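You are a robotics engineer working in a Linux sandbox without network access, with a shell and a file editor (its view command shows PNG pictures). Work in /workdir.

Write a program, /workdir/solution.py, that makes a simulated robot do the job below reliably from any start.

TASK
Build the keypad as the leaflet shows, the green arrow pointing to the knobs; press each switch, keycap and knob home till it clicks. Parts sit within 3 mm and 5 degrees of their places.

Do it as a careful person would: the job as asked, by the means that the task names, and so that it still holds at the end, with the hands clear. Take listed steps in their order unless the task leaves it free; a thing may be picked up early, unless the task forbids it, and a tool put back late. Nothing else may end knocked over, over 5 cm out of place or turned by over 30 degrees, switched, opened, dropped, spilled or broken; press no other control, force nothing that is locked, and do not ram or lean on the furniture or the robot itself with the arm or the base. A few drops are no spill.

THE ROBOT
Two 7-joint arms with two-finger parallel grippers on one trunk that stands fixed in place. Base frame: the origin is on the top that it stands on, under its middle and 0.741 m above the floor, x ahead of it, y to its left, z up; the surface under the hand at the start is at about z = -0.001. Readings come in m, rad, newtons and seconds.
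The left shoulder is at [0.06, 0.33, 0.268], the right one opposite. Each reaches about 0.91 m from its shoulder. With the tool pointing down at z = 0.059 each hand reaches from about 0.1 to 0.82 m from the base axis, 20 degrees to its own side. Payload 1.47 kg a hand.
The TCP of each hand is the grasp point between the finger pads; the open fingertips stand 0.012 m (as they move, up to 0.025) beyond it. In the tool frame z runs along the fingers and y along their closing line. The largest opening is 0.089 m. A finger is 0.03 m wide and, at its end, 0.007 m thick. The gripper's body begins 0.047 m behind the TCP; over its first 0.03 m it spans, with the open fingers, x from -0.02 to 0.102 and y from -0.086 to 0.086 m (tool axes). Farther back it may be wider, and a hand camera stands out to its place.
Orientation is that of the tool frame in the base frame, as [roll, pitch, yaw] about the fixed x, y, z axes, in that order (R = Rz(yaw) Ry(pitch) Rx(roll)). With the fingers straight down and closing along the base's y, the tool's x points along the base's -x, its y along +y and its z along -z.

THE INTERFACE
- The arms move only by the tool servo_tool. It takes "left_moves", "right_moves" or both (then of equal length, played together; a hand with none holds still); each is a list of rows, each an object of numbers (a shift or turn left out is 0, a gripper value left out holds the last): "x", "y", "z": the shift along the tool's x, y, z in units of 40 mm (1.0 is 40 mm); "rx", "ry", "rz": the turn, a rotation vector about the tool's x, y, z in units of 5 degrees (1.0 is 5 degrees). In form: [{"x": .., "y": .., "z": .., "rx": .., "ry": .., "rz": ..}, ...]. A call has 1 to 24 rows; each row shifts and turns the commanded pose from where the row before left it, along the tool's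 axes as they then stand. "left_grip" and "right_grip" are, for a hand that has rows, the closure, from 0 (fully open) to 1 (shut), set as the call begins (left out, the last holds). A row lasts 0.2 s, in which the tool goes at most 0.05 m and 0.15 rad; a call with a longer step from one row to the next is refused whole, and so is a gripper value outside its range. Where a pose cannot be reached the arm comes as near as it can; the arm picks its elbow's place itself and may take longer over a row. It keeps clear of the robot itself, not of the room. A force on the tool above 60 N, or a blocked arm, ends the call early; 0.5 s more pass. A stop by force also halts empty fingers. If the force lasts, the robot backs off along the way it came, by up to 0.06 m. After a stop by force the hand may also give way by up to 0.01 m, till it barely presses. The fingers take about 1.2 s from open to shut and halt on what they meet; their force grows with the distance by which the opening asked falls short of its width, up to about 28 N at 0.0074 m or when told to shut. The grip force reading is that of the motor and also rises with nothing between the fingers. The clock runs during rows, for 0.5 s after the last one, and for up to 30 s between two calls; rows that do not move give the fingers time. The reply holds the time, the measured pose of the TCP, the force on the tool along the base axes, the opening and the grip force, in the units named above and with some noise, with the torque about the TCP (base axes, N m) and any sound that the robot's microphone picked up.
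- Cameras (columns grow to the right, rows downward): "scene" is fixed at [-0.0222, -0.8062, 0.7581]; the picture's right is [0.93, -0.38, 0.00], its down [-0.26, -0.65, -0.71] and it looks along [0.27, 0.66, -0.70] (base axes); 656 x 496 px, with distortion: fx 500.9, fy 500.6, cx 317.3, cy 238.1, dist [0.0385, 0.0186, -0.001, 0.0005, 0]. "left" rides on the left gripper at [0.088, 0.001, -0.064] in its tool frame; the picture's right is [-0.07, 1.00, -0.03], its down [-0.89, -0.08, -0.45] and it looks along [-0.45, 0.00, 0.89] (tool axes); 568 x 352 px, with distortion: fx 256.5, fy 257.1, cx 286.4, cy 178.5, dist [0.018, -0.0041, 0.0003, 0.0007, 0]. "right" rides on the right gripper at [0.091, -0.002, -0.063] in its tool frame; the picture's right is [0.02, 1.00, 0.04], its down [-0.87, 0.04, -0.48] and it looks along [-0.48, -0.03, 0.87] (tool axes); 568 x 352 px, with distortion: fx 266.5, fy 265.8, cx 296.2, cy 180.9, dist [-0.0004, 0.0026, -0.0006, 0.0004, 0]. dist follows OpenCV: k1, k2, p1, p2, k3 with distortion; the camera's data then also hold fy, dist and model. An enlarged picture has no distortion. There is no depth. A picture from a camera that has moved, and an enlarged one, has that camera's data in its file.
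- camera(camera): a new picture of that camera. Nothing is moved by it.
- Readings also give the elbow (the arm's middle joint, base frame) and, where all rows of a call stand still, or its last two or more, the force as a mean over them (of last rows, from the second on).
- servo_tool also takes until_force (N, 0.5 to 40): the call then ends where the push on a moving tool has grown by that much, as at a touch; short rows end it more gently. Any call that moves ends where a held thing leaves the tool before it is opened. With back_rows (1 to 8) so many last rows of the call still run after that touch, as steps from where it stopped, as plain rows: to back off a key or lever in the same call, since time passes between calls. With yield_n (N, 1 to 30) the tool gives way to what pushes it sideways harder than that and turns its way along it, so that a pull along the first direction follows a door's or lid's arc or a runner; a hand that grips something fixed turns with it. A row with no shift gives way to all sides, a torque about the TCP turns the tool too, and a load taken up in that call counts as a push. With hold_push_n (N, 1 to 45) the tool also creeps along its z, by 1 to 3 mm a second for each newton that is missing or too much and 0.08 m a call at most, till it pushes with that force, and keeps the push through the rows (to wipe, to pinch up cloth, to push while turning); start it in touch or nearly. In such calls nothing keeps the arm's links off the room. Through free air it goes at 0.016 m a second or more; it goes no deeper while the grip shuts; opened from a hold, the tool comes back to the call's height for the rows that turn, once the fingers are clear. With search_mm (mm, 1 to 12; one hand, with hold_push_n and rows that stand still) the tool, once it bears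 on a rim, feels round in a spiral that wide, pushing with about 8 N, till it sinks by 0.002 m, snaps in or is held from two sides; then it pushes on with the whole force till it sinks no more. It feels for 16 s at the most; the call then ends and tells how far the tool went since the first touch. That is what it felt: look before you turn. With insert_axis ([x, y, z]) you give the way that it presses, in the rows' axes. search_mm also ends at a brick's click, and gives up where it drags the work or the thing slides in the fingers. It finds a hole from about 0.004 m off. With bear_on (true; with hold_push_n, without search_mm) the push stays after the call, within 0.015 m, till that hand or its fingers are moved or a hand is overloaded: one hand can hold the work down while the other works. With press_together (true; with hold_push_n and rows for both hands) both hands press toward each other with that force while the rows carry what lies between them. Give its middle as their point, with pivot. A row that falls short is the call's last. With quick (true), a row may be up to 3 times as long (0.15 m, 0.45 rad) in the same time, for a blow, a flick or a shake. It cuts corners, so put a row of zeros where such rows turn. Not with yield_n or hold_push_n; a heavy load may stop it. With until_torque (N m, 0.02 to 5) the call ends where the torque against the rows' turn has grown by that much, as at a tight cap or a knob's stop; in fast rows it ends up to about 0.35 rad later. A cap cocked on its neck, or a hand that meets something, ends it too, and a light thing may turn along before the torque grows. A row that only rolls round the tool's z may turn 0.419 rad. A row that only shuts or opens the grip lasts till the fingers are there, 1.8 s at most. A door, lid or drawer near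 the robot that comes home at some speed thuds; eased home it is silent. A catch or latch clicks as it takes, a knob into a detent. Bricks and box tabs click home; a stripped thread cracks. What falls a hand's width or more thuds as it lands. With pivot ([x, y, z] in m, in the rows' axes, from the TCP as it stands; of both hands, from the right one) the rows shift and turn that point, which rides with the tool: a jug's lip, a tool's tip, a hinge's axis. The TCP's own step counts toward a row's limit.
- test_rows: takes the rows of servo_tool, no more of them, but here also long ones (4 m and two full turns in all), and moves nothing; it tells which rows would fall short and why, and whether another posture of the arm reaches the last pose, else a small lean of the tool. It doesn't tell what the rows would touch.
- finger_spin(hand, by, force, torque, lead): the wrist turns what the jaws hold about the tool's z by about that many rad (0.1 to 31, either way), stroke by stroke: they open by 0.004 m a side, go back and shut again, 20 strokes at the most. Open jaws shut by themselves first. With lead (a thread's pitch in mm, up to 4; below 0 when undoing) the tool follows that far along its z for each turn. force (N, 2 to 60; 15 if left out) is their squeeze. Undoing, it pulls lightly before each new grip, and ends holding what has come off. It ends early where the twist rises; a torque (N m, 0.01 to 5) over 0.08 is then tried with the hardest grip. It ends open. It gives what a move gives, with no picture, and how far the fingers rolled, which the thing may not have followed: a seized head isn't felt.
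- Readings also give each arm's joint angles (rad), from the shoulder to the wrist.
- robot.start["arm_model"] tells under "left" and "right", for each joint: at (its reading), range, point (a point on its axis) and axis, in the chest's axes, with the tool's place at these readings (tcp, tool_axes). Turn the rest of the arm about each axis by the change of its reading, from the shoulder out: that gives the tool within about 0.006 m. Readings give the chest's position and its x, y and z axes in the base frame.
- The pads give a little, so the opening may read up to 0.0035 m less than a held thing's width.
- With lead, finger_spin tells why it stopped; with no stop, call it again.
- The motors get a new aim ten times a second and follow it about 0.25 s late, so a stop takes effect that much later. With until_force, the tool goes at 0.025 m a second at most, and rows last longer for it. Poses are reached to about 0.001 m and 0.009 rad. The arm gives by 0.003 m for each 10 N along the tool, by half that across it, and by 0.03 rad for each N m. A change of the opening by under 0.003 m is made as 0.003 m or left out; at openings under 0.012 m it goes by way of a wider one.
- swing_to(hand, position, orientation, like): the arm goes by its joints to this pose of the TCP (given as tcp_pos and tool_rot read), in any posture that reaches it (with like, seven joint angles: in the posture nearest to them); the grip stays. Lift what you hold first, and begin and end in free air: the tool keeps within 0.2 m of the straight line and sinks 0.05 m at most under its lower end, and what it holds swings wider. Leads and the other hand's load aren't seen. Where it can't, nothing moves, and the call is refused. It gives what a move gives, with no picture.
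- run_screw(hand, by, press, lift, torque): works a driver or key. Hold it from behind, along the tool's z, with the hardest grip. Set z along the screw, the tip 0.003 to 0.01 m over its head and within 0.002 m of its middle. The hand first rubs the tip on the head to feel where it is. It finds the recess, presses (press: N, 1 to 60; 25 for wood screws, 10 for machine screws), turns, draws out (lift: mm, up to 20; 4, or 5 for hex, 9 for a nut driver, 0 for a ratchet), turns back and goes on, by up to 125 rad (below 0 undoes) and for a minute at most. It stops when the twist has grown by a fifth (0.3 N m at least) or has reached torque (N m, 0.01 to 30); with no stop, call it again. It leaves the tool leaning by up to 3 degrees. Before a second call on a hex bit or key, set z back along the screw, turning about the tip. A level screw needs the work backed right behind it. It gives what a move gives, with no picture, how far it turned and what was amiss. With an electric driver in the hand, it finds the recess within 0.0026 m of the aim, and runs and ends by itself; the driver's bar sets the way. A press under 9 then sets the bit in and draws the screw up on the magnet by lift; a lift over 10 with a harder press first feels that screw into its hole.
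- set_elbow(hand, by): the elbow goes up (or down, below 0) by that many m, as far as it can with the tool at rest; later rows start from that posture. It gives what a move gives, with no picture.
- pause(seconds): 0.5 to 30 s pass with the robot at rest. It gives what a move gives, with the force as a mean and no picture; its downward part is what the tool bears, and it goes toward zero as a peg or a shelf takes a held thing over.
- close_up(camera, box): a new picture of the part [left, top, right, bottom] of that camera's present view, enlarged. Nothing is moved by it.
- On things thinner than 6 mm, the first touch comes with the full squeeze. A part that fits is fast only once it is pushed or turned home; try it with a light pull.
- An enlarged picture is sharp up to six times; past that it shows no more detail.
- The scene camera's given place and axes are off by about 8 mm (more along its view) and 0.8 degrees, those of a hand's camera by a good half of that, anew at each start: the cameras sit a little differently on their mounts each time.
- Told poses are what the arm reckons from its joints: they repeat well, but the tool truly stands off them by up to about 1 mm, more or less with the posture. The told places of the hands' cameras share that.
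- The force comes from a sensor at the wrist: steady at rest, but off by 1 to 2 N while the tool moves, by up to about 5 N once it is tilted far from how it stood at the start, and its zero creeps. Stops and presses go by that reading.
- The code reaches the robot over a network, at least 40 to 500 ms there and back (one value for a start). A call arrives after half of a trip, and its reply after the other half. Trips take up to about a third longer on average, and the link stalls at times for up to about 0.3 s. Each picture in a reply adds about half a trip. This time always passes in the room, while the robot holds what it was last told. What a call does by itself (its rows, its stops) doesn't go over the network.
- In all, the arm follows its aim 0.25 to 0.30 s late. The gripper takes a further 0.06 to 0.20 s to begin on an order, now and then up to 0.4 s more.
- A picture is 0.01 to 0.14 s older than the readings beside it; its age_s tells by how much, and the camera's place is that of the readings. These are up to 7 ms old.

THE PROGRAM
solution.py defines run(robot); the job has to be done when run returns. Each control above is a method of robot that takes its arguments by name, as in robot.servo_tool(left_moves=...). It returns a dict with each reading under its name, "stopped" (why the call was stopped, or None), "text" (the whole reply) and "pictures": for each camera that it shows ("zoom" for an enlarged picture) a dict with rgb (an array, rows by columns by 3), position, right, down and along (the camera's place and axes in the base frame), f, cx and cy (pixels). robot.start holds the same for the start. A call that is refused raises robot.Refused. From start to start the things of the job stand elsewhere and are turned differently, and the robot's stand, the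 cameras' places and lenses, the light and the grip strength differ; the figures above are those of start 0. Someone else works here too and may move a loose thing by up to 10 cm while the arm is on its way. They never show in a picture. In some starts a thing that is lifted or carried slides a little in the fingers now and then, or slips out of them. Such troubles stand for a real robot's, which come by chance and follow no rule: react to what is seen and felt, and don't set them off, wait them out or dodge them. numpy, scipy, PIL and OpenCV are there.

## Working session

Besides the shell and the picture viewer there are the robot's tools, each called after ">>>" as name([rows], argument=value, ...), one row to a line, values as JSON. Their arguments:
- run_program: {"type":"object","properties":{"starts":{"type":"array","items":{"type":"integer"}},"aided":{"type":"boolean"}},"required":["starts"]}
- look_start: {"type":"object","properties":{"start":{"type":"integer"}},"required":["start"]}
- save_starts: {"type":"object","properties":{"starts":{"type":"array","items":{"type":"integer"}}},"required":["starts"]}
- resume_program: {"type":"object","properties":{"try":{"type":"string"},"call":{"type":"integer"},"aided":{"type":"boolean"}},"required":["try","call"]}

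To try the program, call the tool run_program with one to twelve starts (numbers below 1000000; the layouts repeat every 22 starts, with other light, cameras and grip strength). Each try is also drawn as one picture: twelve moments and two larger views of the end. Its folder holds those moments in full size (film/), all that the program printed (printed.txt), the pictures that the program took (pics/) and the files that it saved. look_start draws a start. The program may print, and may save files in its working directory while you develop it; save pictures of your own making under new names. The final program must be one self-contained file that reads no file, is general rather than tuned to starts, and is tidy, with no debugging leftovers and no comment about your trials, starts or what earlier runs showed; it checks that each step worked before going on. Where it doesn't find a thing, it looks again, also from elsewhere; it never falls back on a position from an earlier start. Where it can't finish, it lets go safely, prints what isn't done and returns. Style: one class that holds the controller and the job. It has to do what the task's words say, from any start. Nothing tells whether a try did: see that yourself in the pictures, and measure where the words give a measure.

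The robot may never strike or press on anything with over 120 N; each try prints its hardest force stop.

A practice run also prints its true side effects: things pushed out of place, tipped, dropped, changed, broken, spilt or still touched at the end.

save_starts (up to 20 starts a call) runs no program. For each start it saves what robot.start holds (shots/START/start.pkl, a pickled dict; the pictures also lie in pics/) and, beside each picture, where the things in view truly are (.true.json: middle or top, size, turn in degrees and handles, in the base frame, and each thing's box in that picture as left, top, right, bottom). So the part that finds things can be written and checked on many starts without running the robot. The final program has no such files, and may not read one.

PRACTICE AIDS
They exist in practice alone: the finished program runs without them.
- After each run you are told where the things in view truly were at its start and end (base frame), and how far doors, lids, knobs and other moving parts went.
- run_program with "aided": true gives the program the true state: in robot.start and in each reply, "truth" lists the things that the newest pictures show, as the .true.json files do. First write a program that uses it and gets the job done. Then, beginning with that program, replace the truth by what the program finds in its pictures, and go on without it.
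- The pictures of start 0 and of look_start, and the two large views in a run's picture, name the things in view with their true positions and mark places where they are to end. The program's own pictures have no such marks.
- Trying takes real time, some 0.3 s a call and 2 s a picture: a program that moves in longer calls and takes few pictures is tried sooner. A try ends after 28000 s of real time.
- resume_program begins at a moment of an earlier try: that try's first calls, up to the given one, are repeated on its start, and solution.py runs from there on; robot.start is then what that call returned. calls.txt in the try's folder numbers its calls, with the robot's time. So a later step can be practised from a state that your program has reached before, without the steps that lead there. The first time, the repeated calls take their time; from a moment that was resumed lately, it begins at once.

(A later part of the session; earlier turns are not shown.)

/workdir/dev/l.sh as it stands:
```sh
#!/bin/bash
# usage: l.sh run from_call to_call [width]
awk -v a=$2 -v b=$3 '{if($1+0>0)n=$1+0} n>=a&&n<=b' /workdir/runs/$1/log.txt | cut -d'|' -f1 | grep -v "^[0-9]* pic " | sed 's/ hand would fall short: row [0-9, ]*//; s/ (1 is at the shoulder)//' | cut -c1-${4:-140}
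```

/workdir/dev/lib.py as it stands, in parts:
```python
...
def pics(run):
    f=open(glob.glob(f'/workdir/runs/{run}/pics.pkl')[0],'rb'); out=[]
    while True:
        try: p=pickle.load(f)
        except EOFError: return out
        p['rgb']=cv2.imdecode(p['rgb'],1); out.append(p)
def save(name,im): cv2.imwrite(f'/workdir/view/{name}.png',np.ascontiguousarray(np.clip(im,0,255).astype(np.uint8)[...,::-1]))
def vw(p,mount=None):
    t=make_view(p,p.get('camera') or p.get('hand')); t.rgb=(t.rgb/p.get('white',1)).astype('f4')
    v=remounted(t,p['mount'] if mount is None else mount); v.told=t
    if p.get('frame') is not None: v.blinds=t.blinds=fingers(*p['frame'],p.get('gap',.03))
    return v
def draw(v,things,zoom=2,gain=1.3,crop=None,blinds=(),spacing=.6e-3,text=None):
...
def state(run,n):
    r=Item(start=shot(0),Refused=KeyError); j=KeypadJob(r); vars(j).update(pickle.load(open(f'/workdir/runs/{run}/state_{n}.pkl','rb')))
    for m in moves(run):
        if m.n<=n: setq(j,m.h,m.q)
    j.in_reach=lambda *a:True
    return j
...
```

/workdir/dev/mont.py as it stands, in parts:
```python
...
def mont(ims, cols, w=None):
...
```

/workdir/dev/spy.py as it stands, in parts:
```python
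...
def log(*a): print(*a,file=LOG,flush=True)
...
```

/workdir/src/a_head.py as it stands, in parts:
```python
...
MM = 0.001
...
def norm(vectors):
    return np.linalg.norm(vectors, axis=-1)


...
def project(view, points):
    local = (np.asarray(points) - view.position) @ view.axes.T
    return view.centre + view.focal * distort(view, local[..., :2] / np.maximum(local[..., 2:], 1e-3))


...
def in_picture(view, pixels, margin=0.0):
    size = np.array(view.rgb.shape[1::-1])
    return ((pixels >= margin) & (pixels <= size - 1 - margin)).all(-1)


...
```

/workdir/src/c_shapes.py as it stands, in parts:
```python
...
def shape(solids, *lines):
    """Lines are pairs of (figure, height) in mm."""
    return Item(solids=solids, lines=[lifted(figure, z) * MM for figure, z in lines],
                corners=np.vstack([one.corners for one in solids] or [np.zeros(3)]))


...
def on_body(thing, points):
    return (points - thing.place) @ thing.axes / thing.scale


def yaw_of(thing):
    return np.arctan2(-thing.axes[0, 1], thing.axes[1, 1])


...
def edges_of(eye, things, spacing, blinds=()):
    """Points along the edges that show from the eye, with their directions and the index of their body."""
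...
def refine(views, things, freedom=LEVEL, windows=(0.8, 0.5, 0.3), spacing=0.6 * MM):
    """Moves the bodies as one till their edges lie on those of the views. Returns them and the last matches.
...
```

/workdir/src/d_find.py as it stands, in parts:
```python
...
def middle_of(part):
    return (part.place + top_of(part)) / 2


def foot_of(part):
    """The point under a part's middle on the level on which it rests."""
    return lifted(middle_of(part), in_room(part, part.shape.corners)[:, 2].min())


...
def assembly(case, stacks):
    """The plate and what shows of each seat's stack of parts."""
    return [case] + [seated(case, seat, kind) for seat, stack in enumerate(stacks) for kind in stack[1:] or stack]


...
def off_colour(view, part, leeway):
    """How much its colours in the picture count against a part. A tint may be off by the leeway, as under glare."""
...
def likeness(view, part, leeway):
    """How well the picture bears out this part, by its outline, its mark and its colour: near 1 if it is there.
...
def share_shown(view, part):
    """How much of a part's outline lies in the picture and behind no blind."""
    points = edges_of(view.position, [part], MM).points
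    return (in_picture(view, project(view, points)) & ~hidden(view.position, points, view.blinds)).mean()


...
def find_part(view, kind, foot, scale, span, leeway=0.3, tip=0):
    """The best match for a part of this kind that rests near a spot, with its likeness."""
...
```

View /workdir/view/a.png

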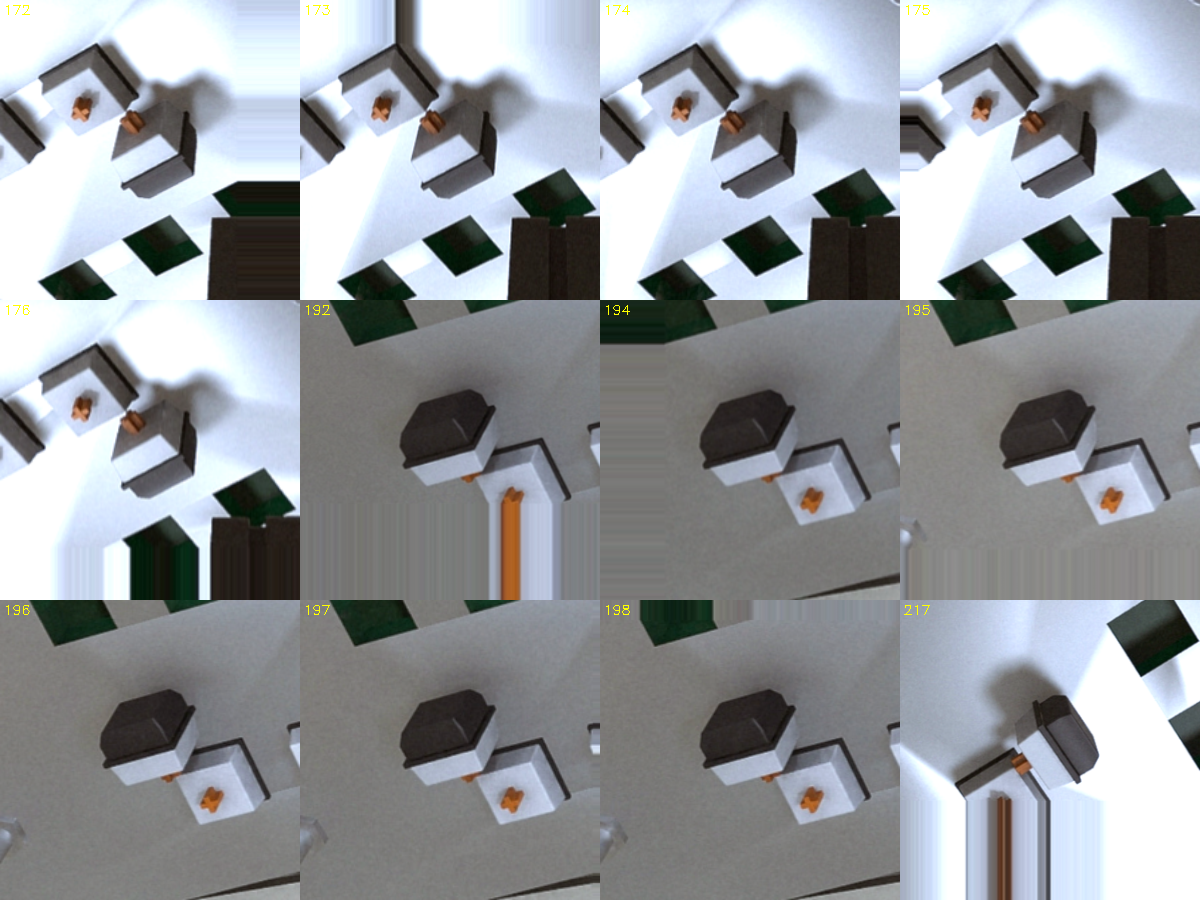

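```bash
cd /workdir && cat src/c_shapes.py | sed -n 95,253p
```

```text
def hidden(eye, points, things):
    """Which points lie in or behind one of these bodies."""
    covered = np.zeros(len(points), bool)
    for thing in things:
        start, ends = on_body(thing, eye), on_body(thing, points)
        for planes in (one.planes for one in thing.shape.solids):
            rate = (ends - start) @ planes[:, :3].T + 1e-12
            crossing = -(planes[:, :3] @ start + planes[:, 3] + 0.03 * MM) / rate
            enters = np.where(rate < 0, crossing, 0).max(1)
            covered |= enters < np.minimum(np.where(rate > 0, crossing, 1).min(1), 1)
    return covered


def edges_of(eye, things, spacing, blinds=()):
    """Points along the edges that show from the eye, with their directions and the index of their body."""
    segments, owners = [], []
    for index, thing in enumerate(things):
        loops = [in_room(thing, line) for line in thing.shape.lines]
        screen = Rotation.align_vectors([UP], [thing.place - eye])[0].as_matrix()
        for corners in (in_room(thing, one.corners) for one in thing.shape.solids):
            seen = (corners - eye) @ screen.T
            flat = np.float32(seen[:, :2] / np.maximum(seen[:, 2:], 1e-3))
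            loops.append(corners[cv2.convexHull(flat, returnPoints=False).ravel()])
        segments += [np.stack([loop, np.roll(loop, -1, 0) - loop], 1) for loop in loops]
        owners += [index] * sum(map(len, loops))
    starts, runs = np.vstack(segments).transpose(1, 0, 2)
    ends = np.cumsum(norm(runs))
    marks = np.arange(spacing / 2, ends[-1], spacing)
    which = np.searchsorted(ends, marks)
    along = unit(runs)[which]
    points = starts[which] + runs[which] + along * (marks - ends[which])[:, None]
    shown = ~hidden(eye, points, [*things, *blinds])
    return Item(points=points[shown], along=along[shown], owner=np.array(owners)[which][shown])


# ---------------------------------------------------------------- finding shapes in pictures

def tones(view):
    """The picture on a logarithmic scale, on which an edge is as strong in shadow as in light."""
    return np.log(view.rgb.astype(np.float32) + 12)


def plan_of(view, middle, half, cell):
    """The view's tones laid on the level plane through a point: rows run along y, columns along x."""
    steps = np.arange(-round(half / cell), round(half / cell) + 1) * cell
    points = middle + lifted(np.stack(np.meshgrid(steps, steps), -1), 0)
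    pixels = project(view, points)
    blur = 0.4 * cell * view.focal[0] / norm(middle - view.position)
    return sample(cv2.GaussianBlur(tones(view), (0, 0), max(blur, 0.5)), pixels), points, in_picture(view, pixels)


def covered_cells(view, points):
    """Which cells of a plan lie behind one of the view's blinds."""
    return np.uint8(hidden(view.position, points.reshape(-1, 3), view.blinds).reshape(points.shape[:2]))


def edge_field(plan):
    """How clearly an edge runs through each cell, as a vector at twice the angle of its normal."""
    gx, gy = (cv2.Scharr(plan, -1, *order, scale=1 / 16) for order in ((1, 0), (0, 1)))
    field = np.dstack([(gx * gx - gy * gy).sum(2), 2 * (gx * gy).sum(2)])
    return field / ((gx * gx + gy * gy).sum(2)[..., None] + 0.1 ** 2)


def search(view, guesses, span, cell, count=1, masked=False):
    """Slides each guess, a list of bodies, over the level about its place. Returns the best (score, bodies)."""
    middle = guesses[0][0].place
    eye = view.position
    stencils = []
    for things in guesses:
        edges = edges_of(eye, things, 1.5 * cell)
        flat, ahead = ((eye + (points - eye) * (middle[2] - eye[2]) / (points[:, 2:] - eye[2]) - middle)[:, :2]
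                       for points in (edges.points, edges.points + 0.1 * MM * edges.along))
        angle = 2 * np.arctan2(*(ahead - flat).T[::-1])
        stencils.append(((flat / cell).round().astype(int), -np.stack([np.cos(angle), np.sin(angle)], -1)))
    reach = max(abs(cells).max() for cells, _ in stencils)
    slide = round(span / cell)
    plan, points, shown = plan_of(view, middle, (slide + reach) * cell, cell)
    if masked:
        shown &= cv2.dilate(covered_cells(view, points), np.ones((3, 3))) == 0
    field = np.float32(edge_field(plan) * shown[..., None])
    scores = []
    for cells, directions in stencils:
        stencil = np.zeros((2 * reach + 1, 2 * reach + 1, 2), np.float32)
        np.add.at(stencil, (cells[:, 1] + reach, cells[:, 0] + reach), directions / len(cells))
        scores.append(cv2.matchTemplate(field, stencil, cv2.TM_CCORR))
    scores, found = np.array(scores), []
    for _ in range(count):
        k, row, column = np.unravel_index(scores.argmax(), scores.shape)
        shift = np.array([column - slide, row - slide, 0]) * cell
        found.append((scores.max(), [moved(thing, shift) for thing in guesses[k]]))
        scores[:, max(row - 8, 0):row + 9, max(column - 8, 0):column + 9] = -1
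    return found


def match_edges(view, things, window, spacing):
    """Finds each edge point's counterpart in the picture, no farther off than the window."""
    edges = edges_of(view.position, things, spacing, view.blinds)
    pixels = project(view, edges.points)
    inside = in_picture(view, pixels, 4)
    points, pixels = edges.points[inside], pixels[inside]
    along = unit(project(view, points + 0.1 * MM * edges.along[inside]) - pixels)
    across = along[:, ::-1] * (1, -1)
    density = view.focal[0] / norm(things[0].place - view.position)
    reach = max(window * density, 1.5)
    offsets = np.arange(-np.ceil(2 * reach) - 3, np.ceil(2 * reach) + 4) / 2
    gap = strength = np.zeros(0)
    if len(points):
        smooth = cv2.GaussianBlur(view.rgb, (0, 0), 0.7)
        lines = pixels[:, None] + offsets[:, None] * across[:, None]
        profile = np.mean([sample(smooth, lines + k * along[:, None]) for k in (-1.5, 0, 1.5)], axis=0)
        step = norm(profile[:, 4:] - profile[:, :-4])
        before, here, after = step[:, :-2], step[:, 1:-1], step[:, 2:]
        contrast = (here >= before) * (here > after) * here / (norm(profile[:, 3:-3]) + 30)
        merit = contrast / (contrast + 0.1) * (1 - 0.5 * (offsets[3:-3] / reach) ** 2)
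        best = np.arange(len(points)), merit.argmax(1)
        gap = offsets[3:-3][best[1]] + 0.25 * np.clip((after - before) / (2 * here - after - before + 1e-6), -1, 1)[best]
        strength = contrast[best] ** 2 / (contrast[best] ** 2 + 0.035 ** 2)
    return Item(view=view, points=points, owner=edges.owner[inside], across=across, density=density,
                found=pixels + gap[:, None] * across, gap=gap, strength=strength)


def misses(match, points, view=None):
    """By how many pixels these points miss the edges that were found for them."""
    return ((project(view or match.view, points) - match.found) * match.across).sum(-1)


def support(match):
    """For each edge point, how well the picture bears it out (0 to 1)."""
    return match.strength * (abs(match.gap) < max(0.3 * MM * match.density, 0.9))


LEVEL = np.eye(6)[[0, 1, 5]] * [[5 * MM], [5 * MM], [0.2]]


def refine(views, things, freedom=LEVEL, windows=(0.8, 0.5, 0.3), spacing=0.6 * MM):
    """Moves the bodies as one till their edges lie on those of the views. Returns them and the last matches.

    Each row of the freedom is a likely motion: a shift and a rotation vector.
    """
    for window in windows:
        matches = [match_edges(view, things, window * MM, spacing) for view in views]
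        about = things[0].place

        def errors(motion):
            return np.concatenate([misses(match, match.points + motion[:3] + np.cross(motion[3:], match.points - about))
                                   for match in matches])

        now = errors(np.zeros(6))
        slopes = np.stack([(errors(0.01 * motion) - now) / 0.01 for motion in freedom], -1)
        strength = np.concatenate([match.strength for match in matches])
        spread = np.concatenate([np.full(len(match.gap), max(0.3 * window * MM * match.density, 0.4)) for match in matches])
        amounts = np.zeros(len(freedom))
        for _ in range(8):
            weighted = slopes.T * strength / (spread ** 2 + (now + slopes @ amounts) ** 2) / 10
            amounts = np.linalg.solve(weighted @ slopes + np.eye(len(freedom)), -weighted @ now)
        motion = amounts @ freedom
        things = [moved(thing, motion[:3], Rotation.from_rotvec(motion[3:]).as_matrix(), about) for thing in things]
    return things, [match_edges(view, things, 0.5 * MM, spacing) for view in views]
```

```bash
cd /workdir && cat > /tmp/a.py <<'E'
exec(open('/workdir/dev/lib.py').read())
ps={p['n']:p for p in pics('025_start65')}
j=state('025_start65',163)
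T=np.array([.358,.046,j.case.place[2]])
print(on_body(j.case,T))
ims=[]
for n in (172,174,192,194,197,217):
    v=vw(ps[n]); known=[t for t in assembly(j.case,j.stacks)[1:] if t.shape.solids]
    v.blinds=v.blinds+known
    for span,off in ((6*MM,0),(28*MM,.012)):
        b=find_part(v,'switch',T+(off,0,0),j.scale,span,.3,103); print(n,span,b.likeness,foot_of(b),np.degrees(yaw_of(b)),share_shown(v,b),off_colour(v,b,.3))
        d=v.focal[0]/norm(T-v.position)*1e-3
        ims.append(draw(v,[b],zoom=6/d,crop=300,text='%d %.2f'%(n,b.likeness)))
save('a',mont(ims,4))
E
python /tmp/a.py
```

```text
[0.01  0.008 0.   ]
172 0.006 0.5080697565688149 [0.359 0.043 0.013] -82.55945195552285 0.9682539682539683 0.0
172 0.028 0.3914098115350037 [0.358 0.045 0.013] 112.82131561848581 0.9662162162162162 0.08000000000000002
174 0.006 0.3895978489446913 [0.357 0.045 0.013] 107.19654586972021 0.9864864864864865 0.057777777777777775
174 0.028 0.39915515478490743 [0.358 0.045 0.013] 113.8492049054467 0.9731543624161074 0.08000000000000002
192 0.006 0.5561392469835434 [0.358 0.045 0.013] 107.79626150036539 1.0 0.0
192 0.028 0.5561392469835434 [0.358 0.045 0.013] 107.79626150036539 1.0 0.0
194 0.006 0.5097703342524748 [0.358 0.045 0.013] 107.97005370169758 1.0 0.0
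194 0.028 0.5097703342524748 [0.358 0.045 0.013] 107.97005370169758 1.0 0.0
197 0.006 0.49715068783202165 [0.358 0.045 0.013] 108.02371080641677 1.0 0.0
197 0.028 0.49715068783202165 [0.358 0.045 0.013] 108.02371080641677 1.0 0.0
217 0.006 0.21070107215548955 [0.354 0.042 0.013] 102.19352636452714 0.9574468085106383 0.08000000000000002
217 0.028 0.3429909358575681 [0.372 0.02  0.013] -162.26152906796804 1.0 0.0
```

View /workdir/view/a.png

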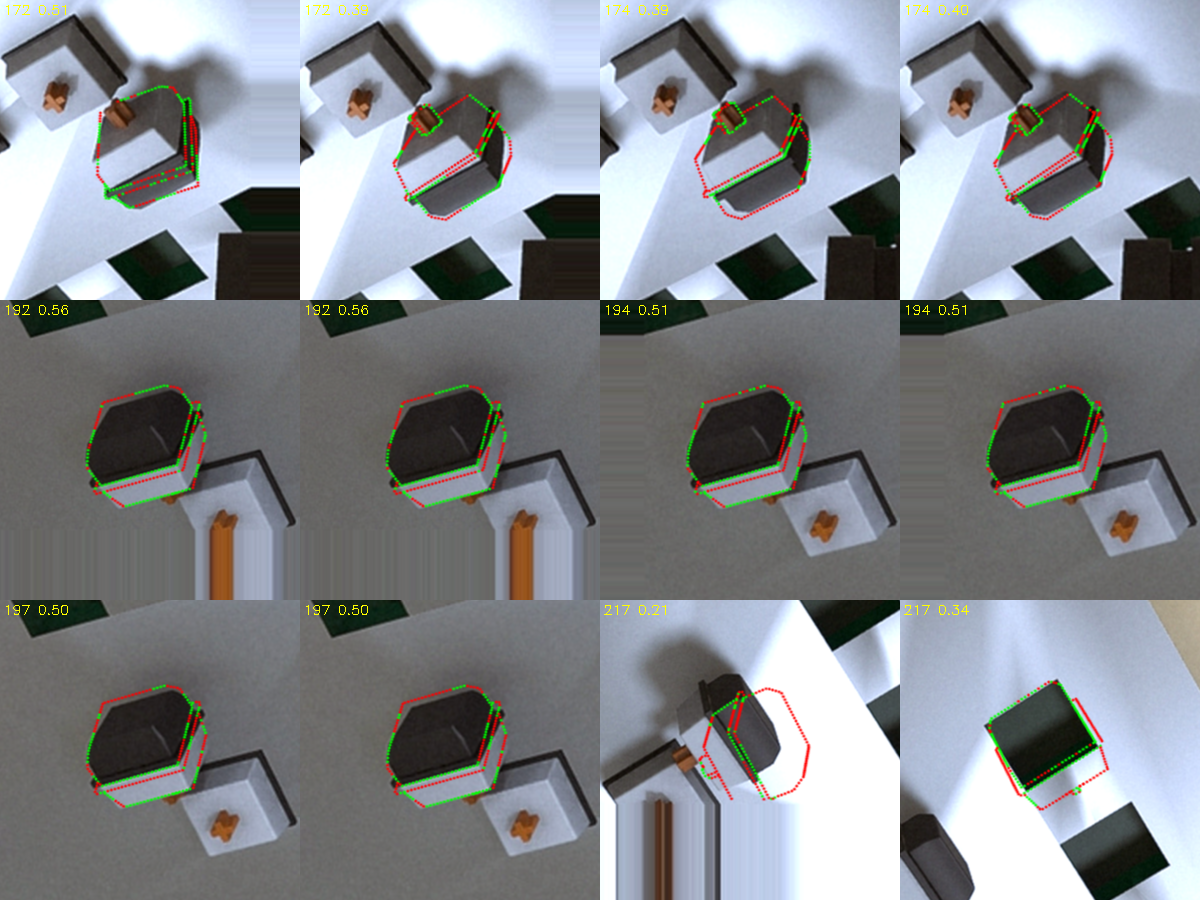

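```bash
cd /workdir && cat dev/t_like.py; cat > /tmp/a.py <<'E'
exec(open('/workdir/dev/lib.py').read())
ps={p['n']:p for p in pics('025_start65')}
j=state('025_start65',163)
T=np.array([.358,.046,j.case.place[2]])
ims=[]
F=np.diag([5*MM,5*MM,2*MM,.3,.3,.3])
for n in (172,174,192,194,197,217):
    v=vw(ps[n]); known=[t for t in assembly(j.case,j.stacks)[1:] if t.shape.solids]
    v.blinds=v.blinds+known
    for tip in (103,139):
        b=find_part(v,'switch',T,j.scale,.01,.3,tip)
        c=refine([v],[b],F,(2,1.5,1.2,.8,.5,.3))[0][0]; c.likeness=likeness(v,c,.3)
        print(n,tip,b.likeness,c.likeness,foot_of(c),np.degrees(Rotation.from_matrix(c.axes).as_euler('ZYZ')))
        d=v.focal[0]/norm(T-v.position)*1e-3
        ims.append(draw(v,[c],zoom=6/d,crop=200,text='%d %.2f'%(n,c.likeness)))
save('a',mont(ims,6))
E
python /tmp/a.py; sed -n 1,94p src/c_shapes.py
```

```text
exec(open('dev/lib.py').read())
# collect (picture, winner) pairs of the census and of the close looks
out=[]
for d in sorted(glob.glob('runs/0[12]*/log.txt')):
    run=d.split('/')[1]
    if run<'017' or run[:3] in('021','022'): continue
    try: P={p['n']:p for p in pics(run)}
    except Exception: continue
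    n=None; rows=[]
    for l in open(d):
        m=re.match(r'(\d+) pic (\S+)',l)
        if m: n,who=int(m[1]),m[2]
        m=re.match(r'  # find_part (\w+) \[(.*?)\] yaw (\S+)(?: tip (\d+))? like (\S+)',l)
        if m and float(m[5])>.6 and ('take_stock' in who or 'pick' in who): rows.append((n,who,m[1],np.array(m[2].split(),float)/1000,float(m[3]),int(m[4] or 0),float(m[5])))
    for r in rows:
        if any(o[0]==r[0] and norm(o[3]-r[3])<.025 and o[6]-.1*(o[5]>0)>r[6]-.1*(r[5]>0) for o in rows): continue
        p=dict(P[r[0]]); p['rgb']=cv2.imencode('.jpg',p['rgb'],[1,98])[1]; p.pop('truth',0)
        out.append((run,r,p))
pickle.dump(out,open('dev/like.pkl','wb')); print(len(out),Counter((r[2],r[5]) for _,r,_ in out))
172 103 0.5080697565688149 0.4236537806596477 [0.358 0.042 0.01 ] [-70.783  86.315  -1.848]
172 139 0.3756037052420916 0.39652457864070395 [0.359 0.045 0.013] [-85.805 136.466   5.887]
174 103 0.3895978489446913 0.6902279950268262 [0.358 0.045 0.011] [108.229  89.752  -0.247]
174 139 0.3487370029807261 0.4308547329542385 [0.36  0.046 0.014] [-87.142 134.912  13.248]
192 103 0.5561392469835434 0.8559224401070804 [0.359 0.047 0.01 ] [108.379  88.221  -0.752]
192 139 0.3810901562435537 0.1866438627331828 [0.36  0.039 0.011] [-46.932 124.148 -16.938]
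194 103 0.5097703342524748 0.7565421793672222 [0.359 0.048 0.01 ] [109.08   88.691  -0.385]
194 139 0.12502434549104835 0.2782358874164836 [0.348 0.057 0.009] [ 24.035 144.121   6.201]
197 103 0.49715068783202165 0.7104278577308747 [0.359 0.048 0.009] [109.037  88.629  -0.279]
197 139 0.1481486030105323 0.24837698830144728 [0.348 0.057 0.009] [ 42.419 149.287  32.32 ]
217 103 0.14238065824835985 0.10575442904562989 [0.364 0.039 0.013] [-72.856 102.194   2.469]
217 139 0.5610803289098147 0.4352786559438298 [0.36  0.045 0.012] [ 26.09  141.588  14.301]


# ---------------------------------------------------------------- shapes
# A shape is a set of convex solids and of closed lines that show on them, with its origin in the middle
# of its foot. A body is a shape with a place, axes and a scale.

def circle(count=24):
    angles = np.arange(count) * 2 * np.pi / count
    return np.stack([np.cos(angles), np.sin(angles)], -1)


def cross(length, width):
    arm = np.array([(width, -width), (length, -width), (length, width)])
    return np.vstack([arm @ turn("z", k * np.pi / 2)[:2, :2].T for k in range(4)])


def diagonal(figure):
    return figure @ turn("z", np.pi / 4)[:2, :2]


def hull_of(corners):
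    return Item(corners=corners, planes=np.unique(ConvexHull(corners).equations.round(7), axis=0))


def solid(section, *levels):
    """The hull of a section that is scaled anew at each level: pairs of (size, height) in mm."""
    return hull_of(np.vstack([lifted(section * size, z) for size, z in levels]) * MM)


def block(*corners):
    """The hull of boxes, each given by two opposite corners in mm."""
    return hull_of(np.array([corner for ends in zip(corners[::2], corners[1::2])
                             for corner in itertools.product(*zip(*ends))]) * MM)


def shape(solids, *lines):
    """Lines are pairs of (figure, height) in mm."""
    return Item(solids=solids, lines=[lifted(figure, z) * MM for figure, z in lines],
                corners=np.vstack([one.corners for one in solids] or [np.zeros(3)]))


SYMBOLS = {"red": [circle() * 3.23], "yellow": [diagonal(SQUARE * 3.11)], "black": [SQUARE * 3.09],
           "green": [np.array([(4.54, 0), (-3.21, 4.12), (-3.21, -4.12)])], "blue": [cross(4.35, 1.04)],
           "purple": [diagonal(cross(5.05, 0.99))], "white": [circle() * 4.04, circle() * 2.6]}
CAP = solid(SQUARE, (9, 0), (9, 5.4), (7.3, 13.6))
KNOB = solid(circle(), (11.1, 0), (11.1, 15.8), (10.1, 17.1))
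SHAPES = {
    **{colour: shape([CAP], *((figure, 13.8) for figure in figures)) for colour, figures in SYMBOLS.items()},
    "fallen cap": shape([CAP], (SQUARE * 9, 0)),
    "fallen knob": shape([KNOB], (circle() * 11.1, 0), (circle() * 3.2, 0), (circle() * 10.1, 17.1)),
    "switch": shape([solid(SQUARE, (5.7, 0), (6.9, 2.3), (6.9, 6.8)), solid(SQUARE, (7.83, 6.8), (7.83, 7.4)),
                     solid(SQUARE, (7.25, 7.4), (6.3, 13)), solid(SQUARE * (1.97, 0.6), (1, 13), (1, 16.8)),
                     solid(SQUARE * (0.6, 1.97), (1, 13), (1, 16.8))]),
    "knob": shape([KNOB], (circle() * 10.1, 17.1)),
    "case": shape([solid(SQUARE * CASE_HALF / MM, (1, -CASE_HEIGHT / MM), (1, 0))], (SQUARE * CASE_HALF / MM, 0)),
    "plate": shape([], (SQUARE * CASE_HALF / MM, 0)),
    "hole": shape([], (SQUARE * 7.0, 0)),
    "shaft": shape([solid(circle(12), (3, 2), (3, 11.5), (2, 12.5))]),
    "finger": shape([block((-15.3, -0.2, -9), (15.3, 7.5, 24.8)), block((-12, 2, -14), (12, 14, 16)),
                     block((-10, 2, -18), (10, 19, -4), (-12, 1, -47), (12, 45, -42))])}
# A spot on each part's top (distance from the middle along the diagonals and height, in mm) and its tint.
TINTS = {"red": (5, 13.8, (1, 0.33, 0.38)), "yellow": (5, 13.8, (1, 0.82, 0.22)), "green": (5, 13.8, (0.5, 1, 0.55)),
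         "blue": (5, 13.8, (0.28, 0.52, 1)), "purple": (5.6, 13.8, (0.66, 0.4, 1)), "white": (5, 13.8, (1, 1, 1)),
         "black": (5, 13.8, (1, 1, 1)), "switch": (0.3, 16.8, (1, 0.48, 0.3)), "knob": (4, 17.1, (1, 0.78, 0.3))}
# Spots all over a switch, which is dark below its flange and light above.
SWITCH_SKIN = np.vstack([lifted(circle(4) * radius, z)
                         for radius, z in [(3.5, -0.2), (7.1, 3), (7.1, 5), (7.1, 10.5), (4.5, 13.2)]]) * MM


def body(kind, place, axes, scale):
    return Item(kind=kind, shape=SHAPES[kind], place=np.array(place, float), axes=axes, scale=scale, tip=0)


def moved(thing, shift=0.0, spin=np.eye(3), about=None):
    """A copy of the body, turned about a point (its own place if none is given) and shifted."""
    about = thing.place if about is None else about
    return Item(**{**vars(thing), "place": about + spin @ (thing.place - about) + shift, "axes": spin @ thing.axes})


def in_room(thing, points):
    return thing.place + thing.scale * np.asarray(points) @ thing.axes.T


def on_body(thing, points):
    return (points - thing.place) @ thing.axes / thing.scale


def yaw_of(thing):
    return np.arctan2(-thing.axes[0, 1], thing.axes[1, 1])


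def fingers(tcp, axes, gap):
    return [body("finger", tcp + side * gap / 2 * axes[:, 1], axes * (side, side, 1), 1.0) for side in (1, -1)]
```

View /workdir/view/a.png

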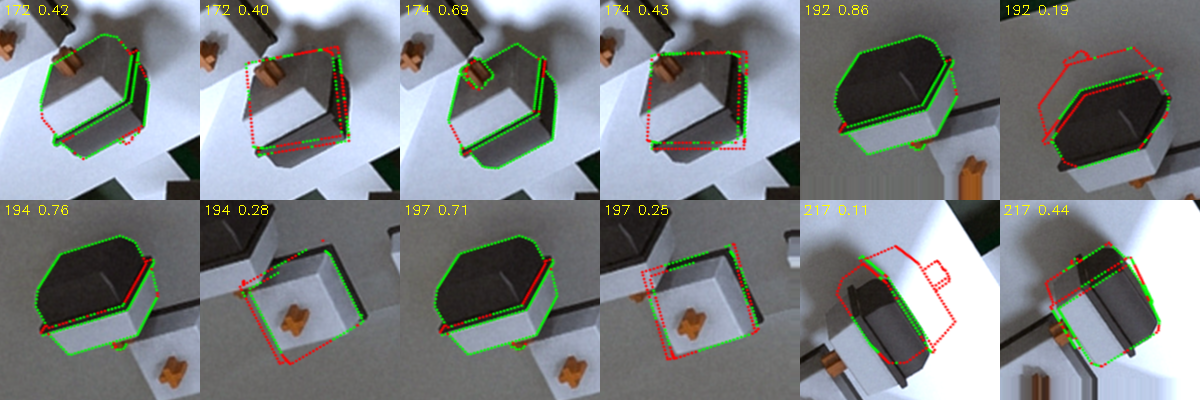

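```bash
cd /workdir && dev/l.sh 025_start27 860 1200 150 | grep -v "travel\|survey" | awk '!/find_part/ || $NF>0.58' | head -70; cat > /tmp/b.py <<'E'
exec(open('/workdir/dev/lib.py').read())
def crops(run,T,n0,count=12,size=60,dmin=3,px=300,gap=3,gain=1.4):
    ims=[]; last=0
    for p in pics(run):
        if p['n']>max(n0,last+gap) and len(ims)<count:
            v=vw(p); u=project(v,T)
            d=v.focal[0]/norm(T-v.position)*1e-3
            if in_picture(v,u,30) and d>dmin:
                im=cv2.getRectSubPix(np.clip(v.rgb*gain,0,255).astype('u1'),(int(d*size),int(d*size)),tuple(map(float,u)))
                im=cv2.resize(im,(px,px)); cv2.putText(im,str(p['n']),(3,14),0,.45,(255,255,0),1); ims.append(im); last=p['n']
    return ims
E
cat /tmp/b.py | tail -n +2 >> dev/lib.py; cat > /tmp/a.py <<'E'
exec(open('/workdir/dev/lib.py').read())
save('a',mont(crops('025_start27',np.array([.147,.066,0]),862,15,70,2.5,240,8),5))
E
python /tmp/a.py
```

```text
SABOTAGE blue 203.0 82.7 62.9 43.4 0.0
861 insert/set_opening r t1354 [203.1 82.7 62.9 43.3 0.0] F 0.5 0.2 0.2 g49.7 
862 insert/set_opening r t1356 [203.1 82.7 62.8 43.3 0.0] F 0.5 0.4 0.4 g0.0 
SETBACK sab dropped
STEP 6 blue n 862 cpu 377
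SEEK {'blue': 1}
  # find_part blue [147.3 66.3 4.8] yaw 8.6 tip 180 like 0.91
  # find_part blue [152.1 65.4 12.6] yaw -171.5 tip 101 like 0.63
  # find_part blue [144.8 63.5 16.2] yaw 9.0 tip 180 like 0.69
  # seek_parts PARTS missing {}
  # find_part blue [146.6 70.4 1.2] yaw -81.4 tip 101 like 0.64
  # find_part blue [147.2 66.3 4.8] yaw 8.6 tip 180 like 0.92
887 pick/feel l t1396 [147.1 65.8 6.8 -81.5 -24.9] F -0.2 -0.3 0.3 g23.8 TOUCH 
SETBACK fit the blue could not be taken where it was seen
889 build/get_clear l t1398 [146.4 65.3 70.8 -81.5 -25.3] F -0.2 0.5 -0.3 g23.8 
STEP 6 blue n 889 cpu 386
SEEK {'blue': 1}
  # find_part blue [147.2 66.2 4.8] yaw 8.4 tip 180 like 0.93
  # seek_parts PARTS missing {}
  # find_part blue [147.9 65.8 -8.1] yaw 8.3 like 0.61
  # find_part blue [146.1 73.5 1.2] yaw -81.8 tip 101 like 0.62
  # find_part blue [147.2 66.4 4.8] yaw 8.5 tip 180 like 0.79
898 pick/feel r t1417 [147.2 66.1 10.0 98.3 -24.9] F -0.5 0.1 1.5 g24.8 TOUCH 
SETBACK fit the blue could not be taken where it was seen
900 build/get_clear r t1419 [146.8 66.3 70.4 98.3 -24.9] F 0.2 0.0 0.4 g24.8 
STEP 6 blue n 900 cpu 387
SEEK {'blue': 1}
  # find_part blue [147.9 66.6 4.8] yaw 8.6 tip 180 like 0.64
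  # find_part blue [147.9 66.1 4.8] yaw 8.6 tip 180 like 0.76
  # seek_parts PARTS missing {'blue': 1}
SEEK {'blue': 1}
  # find_part blue [147.6 66.3 4.8] yaw 8.5 tip 180 like 0.62
  # find_part blue [148.1 70.9 1.2] yaw -81.7 tip 101 like 0.59
  # find_part blue [147.7 66.2 4.8] yaw 8.6 tip 180 like 0.90
  # find_part blue [148.4 54.0 12.6] yaw 98.3 tip 101 like 0.62
  # seek_parts PARTS missing {}
  # find_part blue [146.9 66.6 4.8] yaw 8.7 tip 180 like 0.72
1149 pick/feel l t1700 [147.4 66.2 9.8 8.5 -25.4] F 0.2 0.2 0.8 g24.8 TOUCH 
SETBACK fit the blue could not be taken where it was seen
1151 build/get_clear l t1702 [146.6 66.8 70.2 8.6 -25.2] F -0.1 0.2 -0.4 g24.8 
STEP 6 blue n 1151 cpu 493
SEEK {'blue': 1}
  # find_part blue [146.6 73.4 1.2] yaw -81.5 tip 101 like 0.66
  # find_part blue [147.6 66.5 4.8] yaw 8.5 tip 180 like 0.91
  # seek_parts PARTS missing {}
  # find_part blue [147.5 66.3 4.8] yaw 8.7 tip 180 like 0.67
SETBACK fit the blue does not lie as it was seen
STEP 6 blue n 1166 cpu 498
SEEK {'blue': 1}
```

View /workdir/view/a.png

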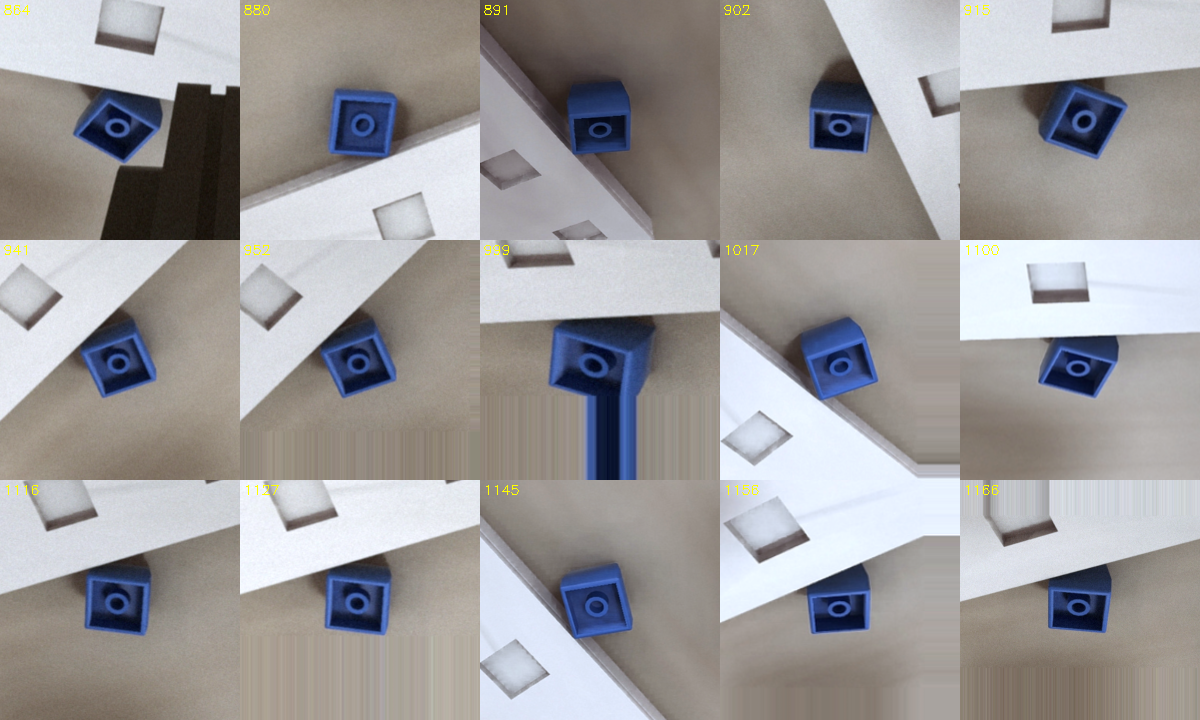

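```bash
cd /workdir && dev/l.sh 025_start28 578 945 150 | grep -v "travel\|survey" | awk '!/find_part/ || $NF>0.55' | head -30;  cat > /tmp/a.py <<'E'
exec(open('/workdir/dev/lib.py').read())
save('a',mont(crops('025_start28',np.array([.343,.130,.033]),580,10,70,2.5,240,6),5))
E
python /tmp/a.py
```

```text
SABOTAGE knob 344.9 129.7 70.6 -74.5 0.3
579 insert/set_opening r t801 [344.9 129.7 70.6 -74.5 0.3] F -0.3 0.3 0.1 g50.0 
580 insert/set_opening r t803 [344.9 129.7 70.6 -74.5 0.3] F 0.0 0.2 0.1 g0.0 
SETBACK sab dropped
STEP 7 knob n 580 cpu 105
SEEK {'knob': 1}
  # find_part knob [352.0 130.2 34.1] yaw 173.3 tip 90 like 0.79
  # find_part knob [352.2 129.5 34.5] yaw 171.6 tip 90 like 0.84
  # find_part knob [343.8 139.9 34.5] yaw -94.2 tip 90 like 0.59
  # find_part knob [352.1 129.6 34.1] yaw 171.8 tip 90 like 0.82
  # find_part knob [286.9 -170.2 -0.6] yaw 7.5 like 0.80
  # find_part knob [287.0 -170.0 -0.6] yaw -0.7 like 0.72
  # seek_parts PARTS missing {'knob': 1}
SEEK {'knob': 1}
  # find_part knob [352.0 128.9 34.1] yaw 167.6 tip 90 like 0.58
  # find_part knob [287.0 -169.8 -0.6] yaw 1.4 like 0.87
  # find_part knob [352.7 128.0 34.1] yaw 171.4 tip 90 like 0.78
  # find_part knob [287.2 -171.6 -0.6] yaw 2.1 like 0.92
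  # find_part knob [206.5 -649.9 10.3] yaw -63.0 tip 90 like 0.70
  # find_part knob [222.2 -660.8 22.0] yaw 121.8 tip 90 like 0.68
  # seek_parts PARTS missing {}
DRAG knob [206.5 -649.9 10.3] yaw -63.0 tip 90
SETBACK drag_clear a part is out of reach
STEP 7 knob n 940 cpu 257
DRAG knob [206.5 -649.9 10.3] yaw -63.0 tip 90
SETBACK drag_clear a part is out of reach
STEP 7 knob n 940 cpu 257
DRAG knob [206.5 -649.9 10.3] yaw -63.0 tip 90
SETBACK drag_clear a part is out of reach
STEP 7 knob n 940 cpu 257
```

View /workdir/view/a.png

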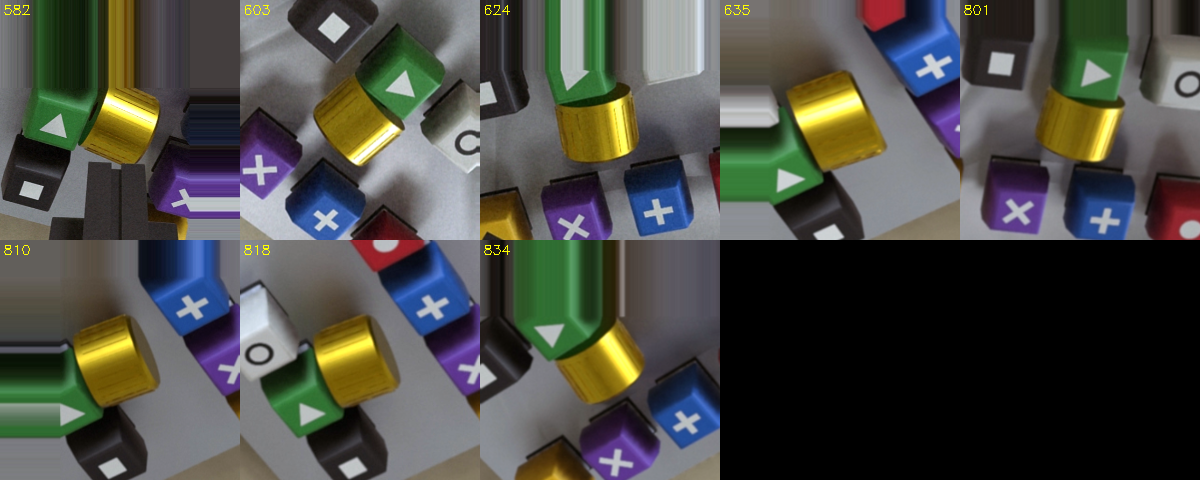

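```bash
cd /workdir && grep -n -B3 "knob \[352" runs/025_start28/log.txt | grep "pic\|352" | cut -c1-110; cat > /tmp/a.py <<'E'
exec(open('/workdir/dev/lib.py').read())
ps={p['n']:p for p in pics('025_start28')}
j=state('025_start28',580)
n=None
for l in open('runs/025_start28/log.txt'):
    m=re.match(r'(\d+) pic',l)
    if m: n=int(m[1])
    if 'knob [352' in l:
        v=vw(ps[n]); known=[t for t in assembly(j.case,j.stacks)[1:] if t.shape.solids]
        v.blinds=v.blinds+known
        b=find_part(v,'knob',np.array([.343,.13,j.case.place[2]]),j.scale,.01,.3,90)
        print(n,b.likeness,share_shown(v,b),min(norm(middle_of(b)-middle_of(t)) for t in known), in_picture(v,project(v,edges_of(v.position,[b],MM).points)).mean(), on_body(j.case,foot_of(b)))
E
python /tmp/a.py
```

```text
838-605 pic seek_parts/take_stock 
840-606 pic seek_parts/take_stock 
841:  # find_part knob [352.0 130.2 34.1] yaw 173.3 tip 90 like 0.79
857-623 pic seek_parts/take_stock 
858-624 pic seek_parts/take_stock 
859-625 pic seek_parts/take_stock 
860:  # find_part knob [352.2 129.5 34.5] yaw 171.6 tip 90 like 0.84
861-626 pic seek_parts/take_stock 
863-627 pic seek_parts/take_stock 
864:  # find_part knob [352.1 129.6 34.1] yaw 171.8 tip 90 like 0.82
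1027-802 pic seek_parts/take_stock 
1028-803 pic seek_parts/take_stock 
1029-804 pic seek_parts/take_stock 
1030:  # find_part knob [352.0 128.9 34.1] yaw 167.6 tip 90 like 0.58
1044-819 pic seek_parts/take_stock 
1045-820 pic seek_parts/take_stock 
1046-821 pic seek_parts/take_stock 
1047:  # find_part knob [352.0 127.8 34.1] yaw 173.1 tip 90 like 0.53
1061-835 pic seek_parts/take_stock 
1062-836 pic seek_parts/take_stock 
1063-837 pic seek_parts/take_stock 
1064:  # find_part knob [352.7 128.0 34.1] yaw 171.4 tip 90 like 0.78
606 0.7870773219173224 0.6898148148148148 0.017100919352511755 1.0 [-0.022  0.005 -0.   ]
625 0.8227971131153421 0.6966824644549763 0.016988678304751217 1.0 [-0.022  0.005 -0.   ]
627 0.8198115980923545 0.6966824644549763 0.016977265610738607 1.0 [-0.022  0.005 -0.   ]
804 0.7549881434818903 0.6650943396226415 0.01640767269116888 1.0 [-0.022  0.005 -0.   ]
821 0.5804058693394163 1.0 0.017400233072027926 1.0 [-0.02   0.005 -0.   ]
837 0.8193127314952189 0.6415094339622641 0.01647905323362837 1.0 [-0.02   0.005 -0.   ]
```

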